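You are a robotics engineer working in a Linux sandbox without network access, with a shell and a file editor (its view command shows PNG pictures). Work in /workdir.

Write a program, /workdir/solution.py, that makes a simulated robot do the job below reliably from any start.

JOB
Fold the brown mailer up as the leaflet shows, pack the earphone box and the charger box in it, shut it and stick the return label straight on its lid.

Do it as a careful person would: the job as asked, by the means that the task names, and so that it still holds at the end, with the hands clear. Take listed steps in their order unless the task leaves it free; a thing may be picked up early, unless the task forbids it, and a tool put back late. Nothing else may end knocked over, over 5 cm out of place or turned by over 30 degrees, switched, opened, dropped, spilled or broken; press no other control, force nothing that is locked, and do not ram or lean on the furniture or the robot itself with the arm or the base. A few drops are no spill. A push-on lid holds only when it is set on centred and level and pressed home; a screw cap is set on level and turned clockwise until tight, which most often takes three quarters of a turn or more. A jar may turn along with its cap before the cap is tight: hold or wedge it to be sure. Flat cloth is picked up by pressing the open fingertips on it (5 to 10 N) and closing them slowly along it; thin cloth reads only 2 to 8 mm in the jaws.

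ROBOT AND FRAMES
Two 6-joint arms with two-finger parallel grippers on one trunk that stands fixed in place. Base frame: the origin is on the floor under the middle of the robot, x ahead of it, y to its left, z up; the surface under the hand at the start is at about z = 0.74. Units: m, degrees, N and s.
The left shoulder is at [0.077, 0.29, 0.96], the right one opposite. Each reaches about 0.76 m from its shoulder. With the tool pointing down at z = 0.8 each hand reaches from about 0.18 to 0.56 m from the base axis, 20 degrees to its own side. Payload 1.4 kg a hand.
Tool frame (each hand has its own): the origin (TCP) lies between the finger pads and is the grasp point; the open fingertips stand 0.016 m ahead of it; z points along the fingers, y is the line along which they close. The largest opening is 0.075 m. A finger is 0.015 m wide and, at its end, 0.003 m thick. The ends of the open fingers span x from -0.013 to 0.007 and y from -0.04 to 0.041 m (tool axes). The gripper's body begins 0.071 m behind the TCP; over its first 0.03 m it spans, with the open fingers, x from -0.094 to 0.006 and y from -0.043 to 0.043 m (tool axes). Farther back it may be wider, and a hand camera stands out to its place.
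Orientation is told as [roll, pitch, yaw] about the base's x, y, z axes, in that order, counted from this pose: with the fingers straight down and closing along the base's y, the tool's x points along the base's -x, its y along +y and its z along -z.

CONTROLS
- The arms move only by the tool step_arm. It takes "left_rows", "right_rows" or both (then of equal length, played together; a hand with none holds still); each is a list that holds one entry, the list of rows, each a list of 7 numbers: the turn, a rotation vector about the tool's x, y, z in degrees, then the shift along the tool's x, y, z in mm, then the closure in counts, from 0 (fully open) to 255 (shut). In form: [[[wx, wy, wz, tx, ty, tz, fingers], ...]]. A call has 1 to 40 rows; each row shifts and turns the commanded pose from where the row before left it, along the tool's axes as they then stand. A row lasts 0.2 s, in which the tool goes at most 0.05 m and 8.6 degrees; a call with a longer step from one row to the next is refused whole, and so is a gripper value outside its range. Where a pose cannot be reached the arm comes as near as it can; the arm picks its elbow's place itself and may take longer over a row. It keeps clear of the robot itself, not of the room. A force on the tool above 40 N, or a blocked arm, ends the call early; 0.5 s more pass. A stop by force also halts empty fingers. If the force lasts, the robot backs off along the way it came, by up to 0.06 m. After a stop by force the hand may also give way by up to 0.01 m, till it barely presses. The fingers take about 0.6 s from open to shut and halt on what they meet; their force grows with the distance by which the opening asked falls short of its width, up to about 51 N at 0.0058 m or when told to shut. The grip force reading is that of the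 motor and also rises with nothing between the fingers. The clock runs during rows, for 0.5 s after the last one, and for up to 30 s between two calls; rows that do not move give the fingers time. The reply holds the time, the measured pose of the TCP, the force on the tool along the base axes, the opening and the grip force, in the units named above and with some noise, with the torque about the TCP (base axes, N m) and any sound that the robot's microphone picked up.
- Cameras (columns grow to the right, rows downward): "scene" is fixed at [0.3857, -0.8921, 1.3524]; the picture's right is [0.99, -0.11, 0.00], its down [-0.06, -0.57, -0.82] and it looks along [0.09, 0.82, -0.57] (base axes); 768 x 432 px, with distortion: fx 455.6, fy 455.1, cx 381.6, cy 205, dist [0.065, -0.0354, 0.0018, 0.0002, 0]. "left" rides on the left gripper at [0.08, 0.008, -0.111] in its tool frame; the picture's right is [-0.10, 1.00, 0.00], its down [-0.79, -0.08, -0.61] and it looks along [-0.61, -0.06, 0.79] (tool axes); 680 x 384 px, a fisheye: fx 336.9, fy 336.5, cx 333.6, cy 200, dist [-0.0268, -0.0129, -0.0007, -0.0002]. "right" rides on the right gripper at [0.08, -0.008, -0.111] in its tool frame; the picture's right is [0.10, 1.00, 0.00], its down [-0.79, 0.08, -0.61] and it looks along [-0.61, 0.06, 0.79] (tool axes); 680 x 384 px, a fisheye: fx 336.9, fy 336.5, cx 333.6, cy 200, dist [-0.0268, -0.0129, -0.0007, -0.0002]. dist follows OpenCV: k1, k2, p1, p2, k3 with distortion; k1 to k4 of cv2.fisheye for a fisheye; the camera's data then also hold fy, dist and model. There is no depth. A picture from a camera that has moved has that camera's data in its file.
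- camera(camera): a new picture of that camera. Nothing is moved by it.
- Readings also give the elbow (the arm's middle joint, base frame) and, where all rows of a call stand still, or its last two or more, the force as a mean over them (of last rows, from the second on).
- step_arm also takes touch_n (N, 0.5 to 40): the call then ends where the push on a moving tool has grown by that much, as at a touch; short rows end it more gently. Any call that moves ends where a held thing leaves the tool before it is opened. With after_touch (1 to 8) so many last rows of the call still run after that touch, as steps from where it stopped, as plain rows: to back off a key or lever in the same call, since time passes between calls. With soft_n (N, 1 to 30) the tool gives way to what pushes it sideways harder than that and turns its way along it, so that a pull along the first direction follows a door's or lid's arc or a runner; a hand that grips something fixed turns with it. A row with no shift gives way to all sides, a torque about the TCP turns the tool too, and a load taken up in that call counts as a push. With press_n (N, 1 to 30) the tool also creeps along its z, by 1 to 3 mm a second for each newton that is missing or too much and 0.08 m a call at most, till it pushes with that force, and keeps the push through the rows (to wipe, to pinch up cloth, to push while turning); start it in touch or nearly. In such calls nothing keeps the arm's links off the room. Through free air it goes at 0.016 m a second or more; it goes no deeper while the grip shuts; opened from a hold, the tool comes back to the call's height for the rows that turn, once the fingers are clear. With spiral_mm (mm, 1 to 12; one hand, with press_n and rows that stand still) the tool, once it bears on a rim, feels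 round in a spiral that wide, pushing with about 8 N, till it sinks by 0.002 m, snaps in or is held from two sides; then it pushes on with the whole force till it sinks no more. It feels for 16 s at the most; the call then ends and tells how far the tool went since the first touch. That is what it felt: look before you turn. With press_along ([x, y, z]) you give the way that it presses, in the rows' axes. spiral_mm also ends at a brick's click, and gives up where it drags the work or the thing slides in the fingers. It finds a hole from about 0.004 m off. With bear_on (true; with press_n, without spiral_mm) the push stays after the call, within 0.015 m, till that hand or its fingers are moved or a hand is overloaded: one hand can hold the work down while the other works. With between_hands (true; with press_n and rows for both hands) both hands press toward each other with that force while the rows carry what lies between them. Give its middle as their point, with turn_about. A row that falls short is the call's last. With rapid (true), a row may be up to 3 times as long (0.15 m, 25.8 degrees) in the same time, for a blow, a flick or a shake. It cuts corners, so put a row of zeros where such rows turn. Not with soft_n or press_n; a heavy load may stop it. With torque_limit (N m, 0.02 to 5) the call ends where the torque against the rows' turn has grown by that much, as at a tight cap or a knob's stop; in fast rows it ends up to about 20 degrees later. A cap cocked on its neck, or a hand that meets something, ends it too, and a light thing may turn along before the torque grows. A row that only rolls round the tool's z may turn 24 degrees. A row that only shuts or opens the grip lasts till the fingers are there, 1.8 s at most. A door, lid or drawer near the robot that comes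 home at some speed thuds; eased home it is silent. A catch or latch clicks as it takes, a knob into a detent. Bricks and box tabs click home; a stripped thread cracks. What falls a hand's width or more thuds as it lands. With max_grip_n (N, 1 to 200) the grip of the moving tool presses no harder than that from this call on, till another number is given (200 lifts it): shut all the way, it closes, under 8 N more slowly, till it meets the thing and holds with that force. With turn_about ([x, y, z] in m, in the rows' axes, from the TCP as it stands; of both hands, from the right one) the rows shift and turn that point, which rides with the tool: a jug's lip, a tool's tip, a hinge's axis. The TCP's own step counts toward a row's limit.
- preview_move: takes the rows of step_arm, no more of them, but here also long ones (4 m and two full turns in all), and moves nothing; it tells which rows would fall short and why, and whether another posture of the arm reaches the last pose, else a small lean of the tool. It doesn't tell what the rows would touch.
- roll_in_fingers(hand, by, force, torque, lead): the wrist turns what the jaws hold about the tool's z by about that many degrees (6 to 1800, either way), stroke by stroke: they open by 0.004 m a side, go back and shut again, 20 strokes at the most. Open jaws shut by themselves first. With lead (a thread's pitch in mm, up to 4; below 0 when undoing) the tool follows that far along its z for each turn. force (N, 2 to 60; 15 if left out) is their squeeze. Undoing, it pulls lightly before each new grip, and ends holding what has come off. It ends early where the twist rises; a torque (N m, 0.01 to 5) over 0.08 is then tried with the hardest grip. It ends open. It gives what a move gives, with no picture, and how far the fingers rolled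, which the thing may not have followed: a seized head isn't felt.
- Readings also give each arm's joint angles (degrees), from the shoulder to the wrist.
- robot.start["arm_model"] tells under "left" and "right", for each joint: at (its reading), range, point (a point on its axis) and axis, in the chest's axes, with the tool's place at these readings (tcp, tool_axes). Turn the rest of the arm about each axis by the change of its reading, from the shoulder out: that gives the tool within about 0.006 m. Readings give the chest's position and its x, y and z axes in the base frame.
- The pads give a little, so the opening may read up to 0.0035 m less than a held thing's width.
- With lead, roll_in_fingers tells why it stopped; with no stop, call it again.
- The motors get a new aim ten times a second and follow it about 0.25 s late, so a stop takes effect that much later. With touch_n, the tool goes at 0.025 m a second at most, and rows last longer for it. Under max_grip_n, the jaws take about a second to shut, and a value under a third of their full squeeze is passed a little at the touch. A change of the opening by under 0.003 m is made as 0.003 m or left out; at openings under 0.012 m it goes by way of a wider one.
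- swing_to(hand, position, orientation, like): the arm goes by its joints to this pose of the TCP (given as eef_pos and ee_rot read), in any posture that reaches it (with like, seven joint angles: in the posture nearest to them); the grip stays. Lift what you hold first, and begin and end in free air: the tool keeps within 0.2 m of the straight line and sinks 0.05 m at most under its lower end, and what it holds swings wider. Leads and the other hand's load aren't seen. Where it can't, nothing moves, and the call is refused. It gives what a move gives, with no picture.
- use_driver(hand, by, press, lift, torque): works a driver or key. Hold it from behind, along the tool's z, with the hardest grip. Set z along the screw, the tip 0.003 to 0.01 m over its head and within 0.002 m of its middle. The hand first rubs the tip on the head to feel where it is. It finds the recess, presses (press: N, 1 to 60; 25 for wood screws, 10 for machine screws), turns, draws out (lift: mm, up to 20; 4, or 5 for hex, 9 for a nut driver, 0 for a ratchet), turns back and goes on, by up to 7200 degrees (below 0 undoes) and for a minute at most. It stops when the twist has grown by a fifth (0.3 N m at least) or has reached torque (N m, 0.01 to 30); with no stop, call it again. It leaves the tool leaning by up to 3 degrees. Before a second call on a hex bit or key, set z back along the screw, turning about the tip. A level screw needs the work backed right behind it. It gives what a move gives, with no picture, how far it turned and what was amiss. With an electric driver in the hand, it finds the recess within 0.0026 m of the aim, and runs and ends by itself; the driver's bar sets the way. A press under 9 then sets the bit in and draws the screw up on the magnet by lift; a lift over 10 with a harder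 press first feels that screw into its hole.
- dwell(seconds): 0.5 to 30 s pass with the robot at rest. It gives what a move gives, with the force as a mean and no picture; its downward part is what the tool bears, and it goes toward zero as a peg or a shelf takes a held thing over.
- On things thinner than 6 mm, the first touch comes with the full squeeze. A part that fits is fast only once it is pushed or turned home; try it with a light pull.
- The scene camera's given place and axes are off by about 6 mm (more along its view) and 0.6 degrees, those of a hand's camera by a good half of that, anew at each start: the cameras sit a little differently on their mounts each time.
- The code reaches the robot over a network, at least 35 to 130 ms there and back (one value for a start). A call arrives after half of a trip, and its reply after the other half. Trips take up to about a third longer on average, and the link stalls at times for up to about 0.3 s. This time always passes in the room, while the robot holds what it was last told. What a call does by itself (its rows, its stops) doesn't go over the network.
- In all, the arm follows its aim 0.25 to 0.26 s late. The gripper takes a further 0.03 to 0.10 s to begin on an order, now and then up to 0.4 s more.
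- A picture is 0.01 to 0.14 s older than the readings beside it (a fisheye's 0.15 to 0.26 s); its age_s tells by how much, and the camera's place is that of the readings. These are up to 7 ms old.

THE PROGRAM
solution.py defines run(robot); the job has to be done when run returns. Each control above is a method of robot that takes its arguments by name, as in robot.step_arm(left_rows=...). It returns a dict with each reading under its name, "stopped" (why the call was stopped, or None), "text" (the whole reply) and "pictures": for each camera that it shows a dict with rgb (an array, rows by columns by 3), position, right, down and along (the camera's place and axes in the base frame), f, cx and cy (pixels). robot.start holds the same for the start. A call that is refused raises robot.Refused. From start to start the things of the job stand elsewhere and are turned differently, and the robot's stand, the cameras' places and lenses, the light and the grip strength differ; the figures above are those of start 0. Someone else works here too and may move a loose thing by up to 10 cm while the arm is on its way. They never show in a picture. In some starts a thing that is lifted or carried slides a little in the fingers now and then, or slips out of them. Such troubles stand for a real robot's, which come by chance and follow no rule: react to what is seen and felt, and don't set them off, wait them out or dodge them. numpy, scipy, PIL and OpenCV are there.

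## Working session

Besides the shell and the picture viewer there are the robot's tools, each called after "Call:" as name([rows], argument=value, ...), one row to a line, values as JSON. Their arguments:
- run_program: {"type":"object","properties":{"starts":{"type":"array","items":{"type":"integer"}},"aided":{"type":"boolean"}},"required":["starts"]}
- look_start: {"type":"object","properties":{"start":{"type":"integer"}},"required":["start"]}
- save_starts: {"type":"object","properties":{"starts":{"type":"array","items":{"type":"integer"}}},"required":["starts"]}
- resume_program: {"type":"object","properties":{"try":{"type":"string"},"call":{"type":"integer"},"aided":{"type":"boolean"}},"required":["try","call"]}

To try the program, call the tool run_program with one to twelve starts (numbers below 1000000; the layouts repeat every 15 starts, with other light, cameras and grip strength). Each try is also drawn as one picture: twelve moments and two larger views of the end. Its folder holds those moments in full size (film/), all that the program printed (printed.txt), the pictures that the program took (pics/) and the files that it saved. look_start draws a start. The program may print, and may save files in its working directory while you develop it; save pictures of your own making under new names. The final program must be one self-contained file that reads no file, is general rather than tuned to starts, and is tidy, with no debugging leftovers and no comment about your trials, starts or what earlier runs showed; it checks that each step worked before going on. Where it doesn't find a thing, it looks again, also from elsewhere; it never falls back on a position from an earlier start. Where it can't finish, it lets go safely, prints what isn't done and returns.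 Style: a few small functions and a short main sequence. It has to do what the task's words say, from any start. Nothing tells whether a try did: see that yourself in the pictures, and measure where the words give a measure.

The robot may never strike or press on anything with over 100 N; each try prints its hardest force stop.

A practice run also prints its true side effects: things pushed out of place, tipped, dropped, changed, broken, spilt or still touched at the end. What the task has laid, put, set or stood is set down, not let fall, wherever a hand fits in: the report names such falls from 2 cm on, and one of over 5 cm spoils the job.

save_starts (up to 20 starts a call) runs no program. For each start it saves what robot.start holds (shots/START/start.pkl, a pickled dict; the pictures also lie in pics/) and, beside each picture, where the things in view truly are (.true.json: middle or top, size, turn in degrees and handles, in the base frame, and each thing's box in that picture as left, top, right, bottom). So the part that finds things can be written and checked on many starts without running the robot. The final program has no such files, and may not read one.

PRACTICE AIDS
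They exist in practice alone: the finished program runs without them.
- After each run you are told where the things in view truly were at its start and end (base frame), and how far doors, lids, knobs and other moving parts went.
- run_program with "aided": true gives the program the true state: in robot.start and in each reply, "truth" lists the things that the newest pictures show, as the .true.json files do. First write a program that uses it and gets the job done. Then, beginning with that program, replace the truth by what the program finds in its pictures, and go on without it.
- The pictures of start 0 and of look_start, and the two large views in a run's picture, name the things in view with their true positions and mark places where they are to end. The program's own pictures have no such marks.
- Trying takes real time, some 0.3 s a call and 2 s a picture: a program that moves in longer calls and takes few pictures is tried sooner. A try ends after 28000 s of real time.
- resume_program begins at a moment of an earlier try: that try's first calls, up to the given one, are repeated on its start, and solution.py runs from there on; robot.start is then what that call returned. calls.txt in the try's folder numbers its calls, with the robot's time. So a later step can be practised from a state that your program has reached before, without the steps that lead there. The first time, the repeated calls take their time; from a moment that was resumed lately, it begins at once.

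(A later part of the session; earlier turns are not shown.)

```bash
cd /workdir; ls -la; wc -l *.py
```

```text
total 7812
drwxr-xr-x  8 agent agent    4096 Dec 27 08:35 .
drwxr-xr-x 22 root  root     4096 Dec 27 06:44 ..
drwxr-xr-x  2 agent agent    4096 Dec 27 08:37 __pycache__
-rw-r--r--  1 agent agent 7831036 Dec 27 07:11 cal.pkl
-rw-r--r--  1 agent agent     670 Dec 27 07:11 cal1.py
-rw-r--r--  1 agent agent    1747 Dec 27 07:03 cal2.py
-rw-r--r--  1 agent agent    2346 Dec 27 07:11 cal3.py
-rw-r--r--  1 agent agent    8805 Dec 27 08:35 core.py
-rw-r--r--  1 agent agent    5458 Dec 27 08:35 dev.py
-rw-r--r--  1 agent agent    1139 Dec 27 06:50 geo.py
-rw-r--r--  1 agent agent     543 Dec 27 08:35 ikt.py
-rw-r--r--  1 agent agent    4299 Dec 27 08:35 job.py
-rw-r--r--  1 agent agent    6677 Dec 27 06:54 lib.py
-rw-r--r--  1 agent agent    6887 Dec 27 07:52 model.py
-rw-r--r--  1 agent agent    1108 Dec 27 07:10 mont.py
-rw-r--r--  1 agent agent    2716 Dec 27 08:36 ops.py
-rwxr-xr-x  1 agent agent      65 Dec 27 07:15 p.sh
drwxr-xr-x  2 agent agent    4096 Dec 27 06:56 pics
drwxr-xr-x 24 agent agent    4096 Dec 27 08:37 runs
drwxr-xr-x 17 agent agent    4096 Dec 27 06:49 shots
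-rw-r--r--  1 agent agent     171 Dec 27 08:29 solution.py
drwxr-xr-x  3 agent agent    4096 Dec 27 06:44 start0
drwxr-xr-x  2 agent agent    4096 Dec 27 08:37 state
-rw-r--r--  1 agent agent     912 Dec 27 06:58 t.py
-rw-r--r--  1 agent agent     812 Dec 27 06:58 t2.py
-rw-r--r--  1 agent agent     454 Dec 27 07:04 t3.py
-rw-r--r--  1 agent agent     773 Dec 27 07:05 t4.py
-rw-r--r--  1 agent agent     854 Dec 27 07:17 t5.py
-rw-r--r--  1 agent agent     732 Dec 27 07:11 t6.py
-rw-r--r--  1 agent agent     598 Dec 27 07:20 t7.py
-rw-r--r--  1 agent agent     765 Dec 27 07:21 t8.py
-rw-r--r--  1 agent agent    1551 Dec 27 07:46 top.py
-rw-r--r--  1 agent agent    1150 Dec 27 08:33 tt.py
-rw-r--r--  1 agent agent    3800 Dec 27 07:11 vis.py
   13 cal1.py
   27 cal2.py
   40 cal3.py
  233 core.py
   85 dev.py
   22 geo.py
   14 ikt.py
   96 job.py
  125 lib.py
  132 model.py
   17 mont.py
   58 ops.py
    6 solution.py
   16 t.py
   21 t2.py
   11 t3.py
   18 t4.py
   14 t5.py
   14 t6.py
   13 t7.py
   15 t8.py
   24 top.py
   20 tt.py
   69 vis.py
 1103 total
```

```bash
cd /workdir; cat core.py job.py
```

```text
import cv2
import numpy as np
from scipy.optimize import least_squares
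from scipy.spatial.transform import Rotation

TABLE = 0.74
CARD = 0.003
MM = 0.001
DOWN = np.diag([-1.0, 1.0, -1.0])
FRICTION = np.radians([.25, .68, .55, .35, .42, .36])
STIFFNESS = np.array([80, 80, 80, 10, 10, 10.])
SAG = np.radians([0, .05, .22, .45, .1, .1])


class Failed(Exception):
    pass


# ---------------------------------------------------------------- geometry

def turn(vector):
    return cv2.Rodrigues(np.asarray(vector, float))[0]


def turn_of(R):
    return Rotation.from_matrix(R[:3, :3]).as_rotvec()


def rx(deg):
    return turn([np.radians(deg), 0, 0])


def ry(deg):
    return turn([0, np.radians(deg), 0])


def rz(deg):
    return turn([0, 0, np.radians(deg)])


def pose(R=np.eye(3), p=(0, 0, 0)):
    M = np.eye(4)
    M[:3, :3], M[:3, 3] = R, p
    return M


def inv(M):
    return pose(M[:3, :3].T, -M[:3, :3].T @ M[:3, 3])


def apply(M, points):
    return np.asarray(points, float) @ M[:3, :3].T + M[:3, 3]


def nudge(M, six):
    return M @ pose(turn(six[3:]), six[:3])


def blend(A, B, t):
    return pose(turn(turn_of(B @ inv(A)) * t) @ A[:3, :3], A[:3, 3] + (B[:3, 3] - A[:3, 3]) * t)


def unit(v):
    v = np.asarray(v, float)
    return v / np.linalg.norm(v, axis=-1, keepdims=True)


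def frame(columns):
    U, _, V = np.linalg.svd(np.array(columns, float).T)
    return U @ V


def heading(M):
    return np.degrees(np.arctan2(M[1, 0], M[0, 0]))


def wrap(deg, period=360):
    return (deg + period / 2) % period - period / 2


# ---------------------------------------------------------------- arms

class Arm:
    """Kinematics of one arm, with the calibration from read to true joint angles."""

    def __init__(self, start, side):
        model, real = start['arm_model'][side], [0, 1, 3, 4, 5, 6]
        chest = np.array(start['chest position'])
        self.side = side
        self.sign = 1 if side == 'left' else -1
        self.q0 = np.radians(model['at'])[real]
        self.range = np.radians(model['range'])[real]
        self.points = np.array(model['point'])[real] + chest
        self.axes = unit(np.array(model['axis'])[real])
        self.tool = pose(frame(model['tool_axes']), model['tcp'] + chest)
        self.offset = np.zeros(6)
        self.grip = 0
        self.q = self.q0
        self.read(start)
        self.mount = inv(self.reading) @ camera_pose(start['pictures'][side])
        self.take_up()

    def chain(self, q):
        M, axes, points = np.eye(4), [], []
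        for axis, point, angle in zip(self.axes, self.points, q - self.q0):
            axes.append(M[:3, :3] @ axis)
            points.append(apply(M, point))
            R = turn(axis * angle)
            M = M @ pose(R, point - R @ point)
        return M @ self.tool, np.array(axes), np.array(points)

    def fk(self, q):
        return self.chain(q)[0]

    def ik(self, M, q, bias=0.0, margin=.025):
        """Joint angles near q for the tool pose M, and the error that is left (m)."""
        weight = np.array([1, 1, 1, .15, .15, .15])
        for _ in range(40):
            F, axes, points = self.chain(q)
            error = np.r_[M[:3, 3] - F[:3, 3], turn_of(M @ inv(F))] * weight
            if np.linalg.norm(error) < 2e-5:
                break
            J = np.vstack([np.cross(axes, F[:3, 3] - points).T, axes.T]) * weight[:, None]
            step = np.linalg.solve(J.T @ J + 5e-5 * np.eye(6), J.T @ error)
            step *= min(1, .5 / np.abs(step).max())
            q = np.clip(q + step, self.range[:, 0] + bias + margin, self.range[:, 1] + bias - margin)
        return q, np.linalg.norm(error)

    def bias(self, q):
        """True less read joint angles: the offsets, and the sag under the arm's own weight."""
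        F, axes, p = self.chain(q)
        loads = [((p[1] + p[2]) / 2, 14, 2), ((p[2] + p[3]) / 2, 10, 3), (p[4], 4.5, 4), ((2 * p[5] + F[:3, 3]) / 3, 9, 6)]
        torque = sum((np.cross(at - p, [0, 0, -weight]) * axes).sum(1) * (np.arange(6) < n) for at, weight, n in loads)
        return self.offset + SAG * torque

    def read(self, reply):
        R = Rotation.from_euler('xyz', reply[self.side + '_ee_rot'], degrees=True).as_matrix() @ DOWN
        self.reading = pose(R, reply[self.side + '_eef_pos'])
        self.q = self.ik(self.reading, np.radians(reply[self.side + '_joint angles'])[[0, 1, 3, 4, 5, 6]], margin=-.1)[0]
        self.opening = reply[self.side + '_opening']
        self.force = np.array(reply[self.side + '_contact_force'])

    def take_up(self):
        """Goes on from where the arm stands, when its commanded pose is not known."""
        self.aim, self.wanted, self.lead, self.push = self.reading, self.q, np.zeros(6), np.zeros(3)

    @property
    def now(self):
        return self.fk(self.q + self.bias(self.q))

    @property
    def goal(self):
        return self.fk(self.wanted + self.bias(self.wanted))

    def reaches(self, M, margin=.06):
        return self.ik(M, self.wanted, self.offset, margin)[1] < 5e-4

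    def advance(self, M, push):
        """The step of the command that takes the tool to the true pose M, pushing with that force.

        Each joint is led by its friction."""
        bias = self.bias(self.wanted)
        q, self.shortfall = self.ik(M, self.wanted + bias, bias)
        q = q - bias
        self.lead = np.clip(self.lead + 4 * (q - self.wanted), -FRICTION, FRICTION)
        F, axes, points = self.chain(q)
        load = np.cross(axes, apply(F, (0, 0, .016)) - points) @ push / STIFFNESS
        aim = self.fk(np.clip(q + self.lead + load, self.range[:, 0] + .01, self.range[:, 1] - .01))
        step = inv(self.aim) @ aim
        self.aim, self.wanted, self.push = aim, q, push
        return step

    def rows(self, step, parts):
        poses = [blend(np.eye(4), step, i / parts) for i in range(parts + 1)]
        steps = [inv(A) @ B for A, B in zip(poses, poses[1:])]
        return [[*np.degrees(turn_of(S)).tolist(), *(S[:3, 3] / MM).tolist(), self.grip] for S in steps]


# ---------------------------------------------------------------- cameras

def camera_pose(picture):
    return pose(frame([picture['right'], picture['down'], picture['along']]), picture['position'])


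def project(picture, camera, points):
    x, y, z = apply(inv(camera), np.atleast_2d(points)).T
    k = picture['dist']
    if picture['model'] == 'fisheye':
        r = np.hypot(x, y) + 1e-12
        angle = np.arctan2(r, z)
        a2 = np.minimum(angle, 1.4) ** 2
        scale = angle * (1 + a2 * (k[0] + a2 * (k[1] + a2 * (k[2] + a2 * k[3])))) / r
        x, y = x * scale, y * scale
    else:
        x, y = x / np.maximum(z, 1e-3), y / np.maximum(z, 1e-3)
        r2 = np.minimum(x * x + y * y, 1.5)
        scale = 1 + r2 * (k[0] + r2 * (k[1] + r2 * k[4]))
        x, y = (x * scale + 2 * k[2] * x * y + k[3] * (r2 + 2 * x * x),
                y * scale + 2 * k[3] * x * y + k[2] * (r2 + 2 * y * y))
    return np.c_[picture['f'] * x + picture['cx'], picture['fy'] * y + picture['cy']]


def rays(picture, camera, pixels):
    K = np.array([[picture['f'], 0, picture['cx']], [0, picture['fy'], picture['cy']], [0, 0, 1]])
    undo = cv2.fisheye.undistortPoints if picture['model'] == 'fisheye' else cv2.undistortPoints
    xy = undo(np.asarray(pixels, float).reshape(-1, 1, 2), K, np.array(picture['dist'], float)).reshape(-1, 2)
    return unit(np.c_[xy, np.ones(len(xy))] @ camera[:3, :3].T)


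def on_level(picture, camera, pixels, z):
    v = rays(picture, camera, pixels)
    return camera[:3, 3] + v * ((z - camera[2, 3]) / v[:, 2:])


def sample(image, pixels):
    pixels = pixels.astype(np.float32)
    return cv2.remap(image, pixels[..., 0], pixels[..., 1], cv2.INTER_LINEAR, borderValue=(np.nan,) * 3)


def mount_shift(picture, arm):
    """How far the hand camera sits from its given place, from where the two fingertips show."""
    grey, zoom, tips = cv2.GaussianBlur(picture['rgb'].astype(np.float32).mean(2), (0, 0), .5), 6, []
    for side in (-1, 1):
        u, v = project(picture, arm.mount, [.0065, side * (arm.opening / 2 + MM), .015])[0].astype(int) - (35, 30)
        patch = cv2.resize(grey[v:v + 70, u:u + 70], None, fx=zoom, fy=zoom, interpolation=cv2.INTER_CUBIC)
        dark = patch < (np.percentile(patch, 3) + np.median(patch)) / 2
        _, labels, stats, _ = cv2.connectedComponentsWithStats(dark.astype(np.uint8))
        rows, columns = np.nonzero(labels == 1 + stats[1:, 4].argmax())
        top = np.array([columns[rows < rows.min() + 3 * zoom].mean(), rows.min()])
        tips.append((top + .5) / zoom - .5 + (u, v))
    a, b = rays(picture, arm.mount, tips)
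    depth = np.linalg.lstsq(np.c_[-a, b], [0, arm.opening + 2 * MM, 0], rcond=None)[0]
    return (.0065, 0, .015) - arm.mount[:3, 3] - (a * depth[0] + b * depth[1]) / 2
from model import *

NATURAL = rz(90) @ DOWN
OPEN, SHUT = 0, 255


class Hand(Arm):
    """An arm that works at the mailer. In the places given to it, +X is the mailer's side that is its own."""

    def __init__(self, start, side):
        super().__init__(start, side)
        self.flip = np.diag([-self.sign, 1, 1.])
        self.box = np.eye(4)

    def at(self, x, y, z, yaw=0, pitch=0, lean=0, finger=0, push=(0, 0, 0)):
        """A waypoint: a fingertip at (x, y, z) mm, the wrist pitched toward the camera and leaning outward."""
        R = rz(yaw) @ ry(lean) @ rx(pitch) @ NATURAL
        p = (np.array([x, y, z]) - R @ (5, -finger, 16)) * MM
        M = pose(self.flip @ R @ np.diag([1, -self.sign, 1]), self.flip @ p)
        return self.box @ M, self.box[:3, :3] @ self.flip @ push

    def tip(self, finger=0, M=None):
        M = self.now if M is None else M
        return self.flip @ apply(inv(self.box) @ M, (.005, self.sign * finger * MM, .016)) / MM

    def route(self, waypoints, speed, spin):
        steps, (A, a) = [], (self.goal, self.push)
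        for B, b in waypoints:
            count = int(np.ceil(max(np.linalg.norm(B[:3, 3] - A[:3, 3]) / MM / speed, np.linalg.norm(b - a) / 4,
                                    np.degrees(np.linalg.norm(turn_of(B @ inv(A)))) / spin, 1)))
            steps += [(blend(A, B, t), a + (b - a) * t) for t in np.arange(1, count + 1) / count]
            A, a = B, b
        return steps

    def stay(self, push=None):
        return self.goal, self.push if push is None else self.box[:3, :3] @ self.flip @ push


def arc(angle):
    """The unit vectors along and across a panel that is folded by this angle: (outward, up) each."""
    c, s = np.cos(np.radians(angle)), np.sin(np.radians(angle))
    return np.array([c, s]), np.array([-s, c])


class Job:
    worst = 0
    def __init__(self, robot):
        self.robot = robot
        self.left, self.right = Hand(robot.start, 'left'), Hand(robot.start, 'right')
        self.angles = {}

    def call(self, name, **arguments):
        reply = getattr(self.robot, name)(**arguments)
        if 't' in reply:
            self.reply = reply
            self.left.read(reply)
            self.right.read(reply)
        return reply

    def move(self, paths, speed=30, spin=5., **options):
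        """Takes each hand along its waypoints, together; tells whether they got through."""
        steps = {hand: hand.route(waypoints, speed, spin) for hand, waypoints in paths.items()}
        rows = {hand: [] for hand in paths}
        for i in range(max(map(len, steps.values()))):
            moves = {hand: hand.advance(*path[min(i, len(path) - 1)]) for hand, path in steps.items()}
            parts = 1 + int(max(max(np.linalg.norm(S[:3, 3]) / .048, np.linalg.norm(turn_of(S)) / .145) for S in moves.values()))
            for hand, S in moves.items():
                rows[hand] += hand.rows(S, parts)
                self.worst = max(self.worst, hand.shortfall)
        for first in range(0, max(map(len, rows.values())), 40):
            reply = self.call('step_arm', **{hand.side + '_rows': [r[first:first + 40]] for hand, r in rows.items()}, **options)
            if reply['stopped'] or 'out of reach' in reply['text']:
                for hand in (self.left, self.right) if reply['stopped'] else paths:
                    hand.take_up()
                return False
        return True

    def go(self, hand, *waypoints, grip=None, **options):
        if grip is not None:
            hand.grip = grip
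        return self.move({hand: waypoints}, **options)

    def picture(self, name):
        return self.call('camera', camera=name)['pictures'][name]

    def look(self, hand, loose=None, reaches=(20, 12, 8, 5, 4, 4)):
        """Finds the mailer anew, as this hand has to reach for it, and measures the loose creases."""
        self.go(hand, hand.stay())
        picture, camera = self.picture(hand.side), hand.now @ hand.mount
        seen, angles, count = track(picture, inv(hand.box) @ camera, self.angles, loose, reaches)
        if count < 50:
            return False
        R, tip = rz(heading(camera @ inv(seen))), apply(hand.now, (0, 0, .016))
        hand.box = pose(R, tip - R @ apply(seen @ inv(camera), tip))
        self.angles = angles
        return True
```

```bash
cd /workdir; cat model.py dev.py ops.py solution.py
```

```text
from core import *

# ---------------------------------------------------------------- the mailer
# Its frame: X to the right, Y from the front wall to the lid, Z up from the table; lengths in mm.


def both_halves(half):
    return half + [(-x, y) for x, y in half[::-1] if x]


def make_panels():
    """Each panel of the flat blank: its parent, the way it extends, its crease's place, its outline."""
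    panels = {
        'base': (None, (0, 0), 0, both_halves([(93.3, -56.5), (93.3, 56.5)])),
        'front': ('base', (0, -1), 56.5, both_halves([(0, -112.5), (7, -115.5), (10, -123), (90, -123), (90, -56.5)])),
        'back': ('base', (0, 1), 56.5, both_halves([(90, 56.5), (90, 123.5)])),
        'lid': ('back', (0, 1), 123.5, both_halves([(82.5, 123.5), (82.5, 233.5)])),
        'flap': ('lid', (0, 1), 233.5, both_halves([(77, 233.5), (77, 275), (74, 285), (67, 292), (57, 294.5)]))}
    ear = [(90, 59.5), (138, 59.5), (141, 62.5), (141, 105.5), (116, 120), (90, 120.5)]
    inner = [(167.1, 53.5), (230.5, 50.7), (230.5, 40), (233.5, 39), (233.5, 21), (230.5, 20)]
    for side, sign in (('right', 1), ('left', -1)):
        for name, parent, crease, outline in (
                ('front ear', 'front', 90, [(x, -y) for x, y in ear]),
                ('back ear', 'back', 90, ear),
                ('outer', 'base', 93.3, [(93.3, -58), (160.3, -57.7), (160.3, 57.7), (93.3, 58)]),
                ('top', side + ' outer', 160.3, [(160.3, -53.5), (167.1, -53.5), (167.1, 53.5), (160.3, 53.5)]),
                ('inner', side + ' top', 167.1, inner + [(x, -y) for x, y in inner[::-1]]),
                ('wing', 'lid', 82.3, [(82.3, 127), (102, 133.3), (122, 150), (139, 173), (139, 206), (82.3, 226)])):
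            panels[side + ' ' + name] = (parent, (sign, 0), crease, [(sign * x, y) for x, y in outline])
    return panels


def make_rim():
    """Points along all outlines: the panel's number, the point, and the outline's direction there."""
    owner, points, along = [], [], []
    for number, (*_, outline) in enumerate(PANELS.values()):
        for a, b in zip(np.array(outline), np.roll(outline, -1, 0)):
            count = int(np.ceil(np.linalg.norm(b - a) / 5))
            for t in (np.arange(count) + .5) / count:
                owner.append(number)
                points.append([*(a + (b - a) * t) * MM, 0])
                along.append([*unit(b - a), 0])
    return np.array(owner), np.array(points), np.array(along)


PANELS = make_panels()
OWNER, RIM, ALONG = make_rim()


def fold(angles):
    """Where each panel goes when the creases stand at these angles."""
    places = {}
    for name, (parent, way, crease, _) in PANELS.items():
        R = turn(np.radians(angles.get(name, 0)) * np.array([way[1], -way[0], 0]))
        point = np.array([way[0] * crease * MM, way[1] * crease * MM, CARD / 2])
        places[name] = places.get(parent, np.eye(4)) @ pose(R, point - R @ point)
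    return places


def carry(angles, owner, points):
    M = np.array(list(fold(angles).values()))[owner]
    return np.einsum('nij,nj->ni', M[:, :3, :3], points) + M[:, :3, 3]


def silhouette(picture, camera, angles):
    """The rim points that bound the mailer in the picture: owners, flat points, pixels and outward normals."""
    owner, points = np.r_[OWNER, OWNER], np.r_[RIM, RIM + (0, 0, CARD)]
    pixels = project(picture, camera, carry(angles, owner, points))
    ahead = project(picture, camera, carry(angles, owner, points + np.r_[ALONG, ALONG] * MM))
    normals = unit(ahead - pixels + 1e-9)[:, ::-1] * (1, -1)
    zoom = 2
    mask = np.zeros(np.array(picture['rgb'].shape[:2]) * zoom, np.uint8)
    for number in range(len(PANELS)):
        low, high = np.rint(pixels[owner == number] * zoom * 8).clip(-1e5, 1e5).astype(np.int32).reshape(2, -1, 2)
        for polygon in (low, high, (low + high) // 2):
            cv2.fillPoly(mask, [polygon], 1, shift=3)
        for a, b in zip(low, high):
            cv2.line(mask, a, b, 1, 1, shift=3)
    mask = cv2.morphologyEx(mask, cv2.MORPH_CLOSE, np.ones((9, 9))).astype(np.float32)
    across = sample(mask, (pixels[:, None] + normals[:, None] * np.array([-4, -1.2, 1.2, 4])[:, None]) * zoom)
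    normals *= np.where(across[:, :1] > across[:, 3:], 1, -1)
    keep = (np.minimum(across[:, :2].sum(1), across[:, 2:].sum(1)) < .3) & (np.abs(across[:, 0] - across[:, 3]) > .9)
    keep &= ((pixels - np.roll(pixels, len(RIM), 0)) * normals).sum(1) >= 0
    return owner[keep], points[keep], pixels[keep], normals[keep]


def colours(picture):
    """How brown each pixel is, and how bright."""
    rgb = cv2.GaussianBlur(picture['rgb'].astype(np.float32), (0, 0), .7)
    return (rgb[..., 0] - rgb[..., 2]) / (rgb.sum(2) + 15), rgb.mean(2)


def card_edges(brown, bright, pixels, normals, reach):
    """How far along each normal the card ends, and whether such an end was found."""
    steps = np.arange(-reach - 3, reach + 3.01, .5)
    line = pixels[:, None] + normals[:, None] * steps[:, None]
    w, v = sample(brown, line), sample(bright, line)
    drop = np.nan_to_num(w[:, 4:-8] - w[:, 8:-4]) * (v[:, 12:] > .5 * v[:, :-12]) * (w[:, :-12] > .04) * (w[:, 12:] < .03)
    i, k = np.arange(len(pixels)), drop.argmax(1).clip(1, drop.shape[1] - 2)
    a, b, c = drop[i, k - 1], drop[i, k], drop[i, k + 1]
    return steps[6:-6][k] + .25 * (a - c) / np.minimum(a - 2 * b + c, -1e-6), (b > .04) & (b >= np.maximum(a, c))


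def track(picture, camera, angles, loose=None, reaches=(20, 12, 8, 5, 4, 4), sway=(.02, .05)):
    """Fits the camera's pose in the mailer's frame, and the loose creases, to the card's edges in the picture."""
    brown, bright = colours(picture)
    names = list(loose or {})
    spread = np.array([sway[0]] * 3 + [sway[1]] * 3 + [np.radians(loose[name]) for name in names])
    x = np.zeros(len(spread))

    def state(x):
        return nudge(camera, x[:6]), {**angles, **{n: angles.get(n, 0) + np.degrees(a) for n, a in zip(names, x[6:])}}

    for reach in reaches:
        owner, points, pixels, normals = silhouette(picture, *state(x))
        if len(owner) < 20:
            return camera, angles, 0
        shift, found = card_edges(brown, bright, pixels, normals, reach)
        target = pixels + normals * shift[:, None]

        def miss(x):
            C, A = state(x)
            return ((project(picture, C, carry(A, owner, points)) - target) * normals).sum(1)

        J = np.array([miss(x + 1e-5 * e) for e in np.eye(len(x))]).T / 1e-5 - miss(x)[:, None] / 1e-5
        prior = np.diag((max(1, reach / 3) / spread) ** 2)
        for _ in range(4):
            r = miss(x)
            weight = found / (1 + (r / max(.7, reach / 5)) ** 2)
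            x = x - np.linalg.solve(J.T @ (J * weight[:, None]) + prior, J.T @ (weight * r) + prior @ x)
    track.info = owner, pixels, normals, found, miss(x)
    return (*state(x), int((found & (np.abs(miss(x)) < 1)).sum()))
# development helpers (never part of the final program)
import pickle, os, time, glob
from job import *
import job, model
def fmt(): np.set_printoptions(precision=1, suppress=True, linewidth=170)
def things(r): return {t['name']: t for t in r.get('truth', [])}
NAMES={'front wall':'front','back wall':'back','lid':'lid','tuck flap':'flap'}
def short(n):
    n=n.replace('brown mailer ','')
    return NAMES.get(n) or n.replace(' wall top',' top').replace(' wall','').replace('lid wing','wing')
class Dev(Job):
    calls=0; true={}; quiet=False
    def call(s, name, **kw):
        r = Job.call(s,name,**kw); s.calls += 1
        if 't' in r:
            odd = [l for l in r['text'].split('\n') if not l.startswith(('left_', 'right_', 'chest', 't:','stops so far')) and 'allow' not in l]
            if odd: print('  NOTE', s.calls, r['t'], odd)
        if name=='camera':
            s.truth=things(r); s.true={**s.true,**{short(n):t['now'] for n,t in s.truth.items() if 'now' in t}}; s.pic=r['pictures'][kw['camera']]
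        return r
    def move(s,paths,**kw):
        s.worst=0; ok=Job.move(s,paths,**kw)
        if s.worst>.001: print('  IK SHORT',s.calls,round(s.worst*1000,1),[(h.side,np.degrees(h.wanted)) for h in paths])
        return ok
    def look(s,hand,loose=None,**kw):
        old=hand.tip(); ok=Job.look(s,hand,loose,**kw)
        o,px,n,f,r=track.info
        print('look',s.calls,hand.side,ok,(f&(abs(r)<1)).sum(),'/',len(f),'moved',hand.tip()-old,'yaw %.1f'%heading(hand.box),' '.join('%s %.0f(%.0f)'%(k,s.angles.get(k,0),s.true.get(k,-99)) for k in loose or {}))
        import tt; cv2.imwrite('look_%03d.jpg'%s.calls,tt.draw(s.pic,inv(hand.box)@hand.now@hand.mount,s.angles))
        return ok
    def check(s,paths,tag=''):
        import copy; rows={}; n=max(map(len,paths.values()))
        for h,w in paths.items():
            g=copy.copy(h); w=list(w)+[w[-1]]*(n-len(w)); rows[h.side+'_rows']=[[g.rows(g.advance(*x),1)[0] for x in w]]
        try: t=s.robot.preview_move(**rows)['text']
        except Exception as e: t=str(e)
        s.calls+=1; print('check',tag,t[:300].replace('\n',' | '))
    def tell(s, hand, tag='', finger=0):
        print('%-8s' % tag, s.calls, hand.side[0], 'tip', hand.tip(finger), 'goal', hand.tip(finger,hand.goal), 'F', hand.flip@hand.box[:3, :3].T @ hand.force, 'op %.1f' % (hand.opening * 1000))
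    def ang(s, tag='', cams=('scene',), use=False):
        T = {}
        for c in cams: s.picture(c); T.update(s.truth)
        m = T.get('brown mailer', {}); fresh={short(n) for n in T}
        print('  ANG', tag, s.calls, m.get('centre'), m.get('yaw'), m.get('tilt'), ' '.join('%s=%.0f%s' % (n.replace('right ','R').replace('left ','L'), a, '' if n in fresh else '?') for n, a in sorted(s.true.items()) if abs(a) > 1))
        if use: s.angles=dict(s.true)
        return T
    def save(s, name):
        r = s.call('dwell', seconds=.5); robot = s.robot; s.robot = None; s.stage = name; s.pic=None
        pickle.dump(s, open('/workdir/state/%s.pkl' % key(r), 'wb')); s.robot = robot
        print('CHECKPOINT', name, 'call', s.calls, 't', r['t'])
    def calibrate(s, arm, views):
        seen, shifts = [], []; blank=arm.box
        for M in views:
            s.go(arm, *[(M,np.zeros(3))]*3); p = s.picture(arm.side)
            X, _, n = track(p, inv(blank) @ arm.now @ arm.mount, {}, reaches=(40, 30, 30, 20, 12, 8, 5, 4, 4))
            shifts.append(mount_shift(p, arm))
            if n > 60: seen.append((arm.q, blank @ X))
        arm.mount[:3, 3] += np.median(shifts, 0); sag = [arm.bias(q) - arm.offset for q, _ in seen]
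        def res(x):
            o = []
            for (q, C), g in zip(seen, sag):
                E = inv(C) @ arm.fk(q + g + x[:6]) @ nudge(arm.mount, x[6:])
                o += [*(apply(E, [0, 0, .2]) - [0, 0, .2]) * 1000, *np.degrees(turn_of(E)) * 3]
            return np.r_[o, x[:6] / .05, x[6:9] / .0007, x[9:] / .005]
        f = least_squares(res, np.zeros(12), loss='soft_l1'); arm.offset = f.x[:6]; arm.mount = nudge(arm.mount, f.x[6:])
        print('cal', arm.side, len(seen), np.degrees(arm.offset), np.median(shifts, 0) * 1000, 'rms', np.sqrt((f.fun[:-12] ** 2).mean()))
def key(r): return '%.1f_%.4f_%.4f' % (r['t'], r['left_eef_pos'][0], r['right_eef_pos'][1])
def begin(robot,cls=Dev):
    import tt; fmt()
    if robot.start['t'] == 0: return cls(robot)
    me = np.array(key(robot.start).split('_'), float)
    f = min(glob.glob('/workdir/state/*.pkl'), key=lambda f: np.abs((np.array(f.split('/')[-1][:-4].split('_'), float) - me) * [.01, 1, 1]).sum())
    print('resume', f, me); s = pickle.load(open(f, 'rb')); s.robot = robot; s.left.read(robot.start); s.right.read(robot.start); s.reply=robot.start
    return s
def look_at(arm, target, height, yaw, pitch=0):
    R = rz(yaw) @ ry(pitch) @ DOWN; d = R @ [-.45, 0, .89]
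    return pose(R, np.array(target) - d * (height / -d[2]) - R @ arm.mount[:3, 3])
Z3=np.zeros(3)
def aided_setup(s):
    m = things(s.robot.start)['brown mailer']; s.left.box=s.right.box = pose(rz(m['yaw']), [*m['centre'][:2], TABLE]); c = s.left.box[:3, 3]
    s.go(s.left, (pose(rz(0) @ DOWN, [.28, .3, .96]),Z3))
    for arm in (s.right, s.left):
        g = -arm.sign
        s.calibrate(arm, [look_at(arm, c + [.03, -g * .04, 0], .3, g * 10), look_at(arm, c + [0, -g * .03, 0], .22, g * 70, -15), look_at(arm, c + [.06, -g * .05, 0], .2, -g * 20, -10)])
        s.go(arm, (pose(DOWN, [.3, -g * .3, .93]),Z3))
from job import *


def hold(job, hand, x, y, force=18, **turned):
    """Presses the card to the table with both open fingertips."""
    job.go(hand, hand.at(x, y, 70, **turned), grip=OPEN)
    job.look(hand)
    job.go(hand, *[hand.at(x, y, z, push=(0, 0, -f), **turned)
                   for z, f in ((25, 0), (14, 0), (9, 0), (5, 0), (3, 1), (3, 2), (3, 4), (3, force))], speed=20)


def let_go(job, hand, rise=70):
    goal, _ = hand.stay()
    job.go(hand, (goal, np.zeros(3)), (pose(p=(0, 0, rise * MM)) @ goal, np.zeros(3)))


def pry(job, hand, crease, way, radius, force, lift, aside=(0, 0), top=54, **turned):
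    """Raises a flat panel by a fingertip that is pressed against its cut edge, until its crease takes a set."""
    way = np.array(way, float)

    def at(angle, r, along=0, across=0, down=0):
        u, n = arc(angle)
        f = -along * u + across * n
        return hand.at(*(crease + way * r * u[0]), r * u[1], **turned,
                       push=(*(way * f[0] + np.array(aside) * along), f[1] - down))

    job.go(hand, hand.at(*(crease + way * (radius + 9)), 12, **turned))
    job.go(hand, at(0, radius + 9, down=3), at(0, radius + 9, down=3), at(0, radius, down=3),
           at(0, radius, force, down=2), at(0, radius, force, down=2), speed=6)
    job.tell(hand, 'pry', turned['finger'])
    job.go(hand, *[at(a, radius, force, lift * min(1, a / 30)) for a in range(6, top + 1, 6)])
    job.tell(hand, 'pried', turned['finger']); job.ang('', (hand.side,))
    job.go(hand, at(top, radius), at(top - 10, radius + 25))


def fold_back_wall(job):
    L, R = job.left, job.right
    hook = dict(yaw=66, pitch=28, lean=5, finger=37.5)
    job.move({L: [L.at(30, -15, 70, yaw=60, pitch=30)], R: [R.at(125, 215, 70, **hook)]})
    hold(job, L, 30, -15, yaw=60, pitch=30)
    job.look(R)
    pry(job, R, (120, 56.5), (0, 1), 156, 6, 2.3, aside=(-.5, 0), **hook)
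    job.ang('set', ('right', 'scene'), use=True)
    if job.true.get('back', 9) < 5: return
    job.go(R, R.at(170, 230, 110, **hook), R.at(170, 230, 90, pitch=8, lean=12), grip=SHUT)
    let_go(job, L)
    hold(job, L, 200, 0, 25, yaw=90, pitch=25)
    path = []
    for a in range(20, 172, 10):
        u, n = arc(a)
        y, z = (156 * u[0], 156 * u[1] - 20) if a < 90 else 136 * u
        f = min(2.4, (a - 20) / 15) * n
        path.append(R.at(120, 56.5 + y + (10 if a == 20 else 0), z, pitch=8 - a / 10, lean=12, push=(0, *f)))
    job.go(R, *path, speed=20)
    job.tell(R, 'over'); job.tell(L, 'held'); job.ang('', ('left', 'right', 'scene'))
    job.go(R, *[(M, 0 * f) for M, f in path[-2:5:-1]], R.at(170, 100, 140, lean=12), speed=25)
    job.ang('free', ('left', 'right', 'scene'), use=True)
    let_go(job, L)
import sys; sys.path.insert(0,'/workdir')
from dev import *
from ops import *
def run(robot):
    s=begin(robot); L,R=s.left,s.right
    fold_back_wall(s); s.save('back')
```

```bash
cd /workdir; ls runs/021_start8 runs/021_start8/film runs/021_start8/pics | head -80; cat runs/021_start8/printed.txt; ls pics; cat mont.py tt.py ikt.py
```

```text
runs/021_start8:
calls.txt
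film
film.png
look_020.jpg
look_023.jpg
pics
printed.txt
solution.py

runs/021_start8/film:
00_30s.png
01_30s.png
02_36s.png
03_36s.png
04_42s.png
05_42s.png
06_48s.png
07_48s.png
08_48s.png
09_48s.png
10_49s.png
11_49s.png

runs/021_start8/pics:
027_left.json
027_left.png
030_right.json
030_right.png
035_right.json
035_right.png
038_right.json
038_right.png
039_scene.json
039_scene.png
resume /workdir/state/31.4_0.2986_-0.3053.pkl [31.4  0.3 -0.3]
look 20 left True 243 / 284 moved [2.  2.7 0.2] yaw -90.9 
look 23 right True 210 / 285 moved [ 8.5 -2.2 -3.7] yaw -91.2 
pry      25 r tip [118.9 209.4   2.9] goal [120.  212.5   0. ] F [2.9 4.8 4.2] op 75.1
pried    26 r tip [111.1 100.3 106.7] goal [120.  148.2 126.3] F [0.  2.5 0.2] op 75.1
  ANG  27 [0.346, -0.119, 0.741] -91.0 0 Rwing=7
  ANG set 30 [0.346, -0.119, 0.741] -91.0 0 Rwing=7
CHECKPOINT back call 31 t 49.4
a.png
leaf12.png
leaf4.png
m0.png
m1.png
m2.png
import sys,cv2,numpy as np,glob
# usage: mont.py run cols scale [patterns...]
run=sorted(glob.glob('/workdir/runs/'+sys.argv[1]+'*'))[-1]; cols=int(sys.argv[2]); sc=float(sys.argv[3]); ims=[]
for pat in sys.argv[4:]:
    crop=None
    if ':' in pat: pat,c=pat.split(':'); crop=list(map(int,c.split(',')))
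    sl=slice(None)
    if '@' in pat: pat,c=pat.split('@'); sl=slice(*[int(x) if x else None for x in c.split('~')])
    for f in sorted(glob.glob(run+'/'+('' if '/' in pat else 'pics/')+pat+'.png'))[sl]:
        im=cv2.imread(f)
        if crop: im=im[crop[1]:crop[3],crop[0]:crop[2]]
        im=cv2.resize((255*(im/255.)**.7).astype(np.uint8),None,fx=sc,fy=sc,interpolation=cv2.INTER_CUBIC if sc>1 else cv2.INTER_AREA)
        cv2.putText(im,f.split('/')[-1][:-4],(3,14),0,.5,(0,255,255),1); ims.append(im)
H=max(i.shape[0] for i in ims); W=max(i.shape[1] for i in ims)
ims=[np.pad(i,((0,H-i.shape[0]),(0,W-i.shape[1]),(0,0))) for i in ims]
while len(ims)%cols: ims.append(np.zeros_like(ims[0]))
cv2.imwrite('/workdir/pics/a.png',np.vstack([np.hstack(ims[i:i+cols]) for i in range(0,len(ims),cols)]))
from model import *
import glob,time,json
def load(f):
    d=json.load(open(f[:-4]+'.json')); d['rgb']=cv2.imread(f)[...,::-1].copy(); return d
def draw(p,C,A,scale=1):
    im=(255*(p['rgb'][...,::-1]/255.)**.7).astype(np.uint8); im=cv2.resize(im,None,fx=scale,fy=scale)
    for z in (CARD/2,):
        for q in project(p,C,carry(A,OWNER,RIM+[0,0,z])): cv2.circle(im,tuple(np.rint((q+.5)*scale).clip(-1e4,1e4).astype(int).tolist()),0,(255,255,0),-1)
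    if hasattr(track,'info'):
        o,px,n,f,r=track.info
        for q,ff,rr in zip(px,f,r): cv2.circle(im,tuple(np.rint((q+.5)*scale).astype(int).tolist()),1,(0,255,0) if ff and abs(rr)<1 else (0,0,255),-1)
    return im
if __name__=='__main__':
    fs=sorted(glob.glob('runs/015*/pics/*right.png')); print(fs); print(open(fs[0][:-4]+'.json').read())
    ims=[]
    for f,a in ((fs[-1],77),(fs[3],30)):
        p=load(f); box=pose(rz(-83),[.382,-.038,TABLE]); t=time.time()
        C,A,n=track(p,inv(box)@camera_pose(p),{'right inner':a-10},{'right inner':20},reaches=(40,30,20,12,8,5,4,4)); print(A,n,time.time()-t)
        ims.append(draw(p,C,A,1))
    cv2.imwrite('pics/a.png',np.hstack(ims))
import pickle,glob,sys
from dev import *
fmt()
def st(name):
    for f in sorted(glob.glob('state/*.pkl'),key=os.path.getmtime)[::-1]:
        s=pickle.load(open(f,'rb'))
        if s.stage==name: return s
def q(h,w,tag=''):
    a=h.wanted; 
    for t in (.25,.5,.75,1): a,e=h.ik(blend(h.fk(a),w[0],t),a)
    print(tag,np.degrees(a),'err %.1f'%(e*1000))
if __name__=='__main__':
    s=st('cal'); R=s.right
    for yaw,p,l in ((71,0,5),(66,28,5),(60,30,5),(71,35,4),(50,30,5)): q(R,R.at(120,222,0,yaw=yaw,pitch=p,lean=l,finger=37.5),(yaw,p,l))
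```

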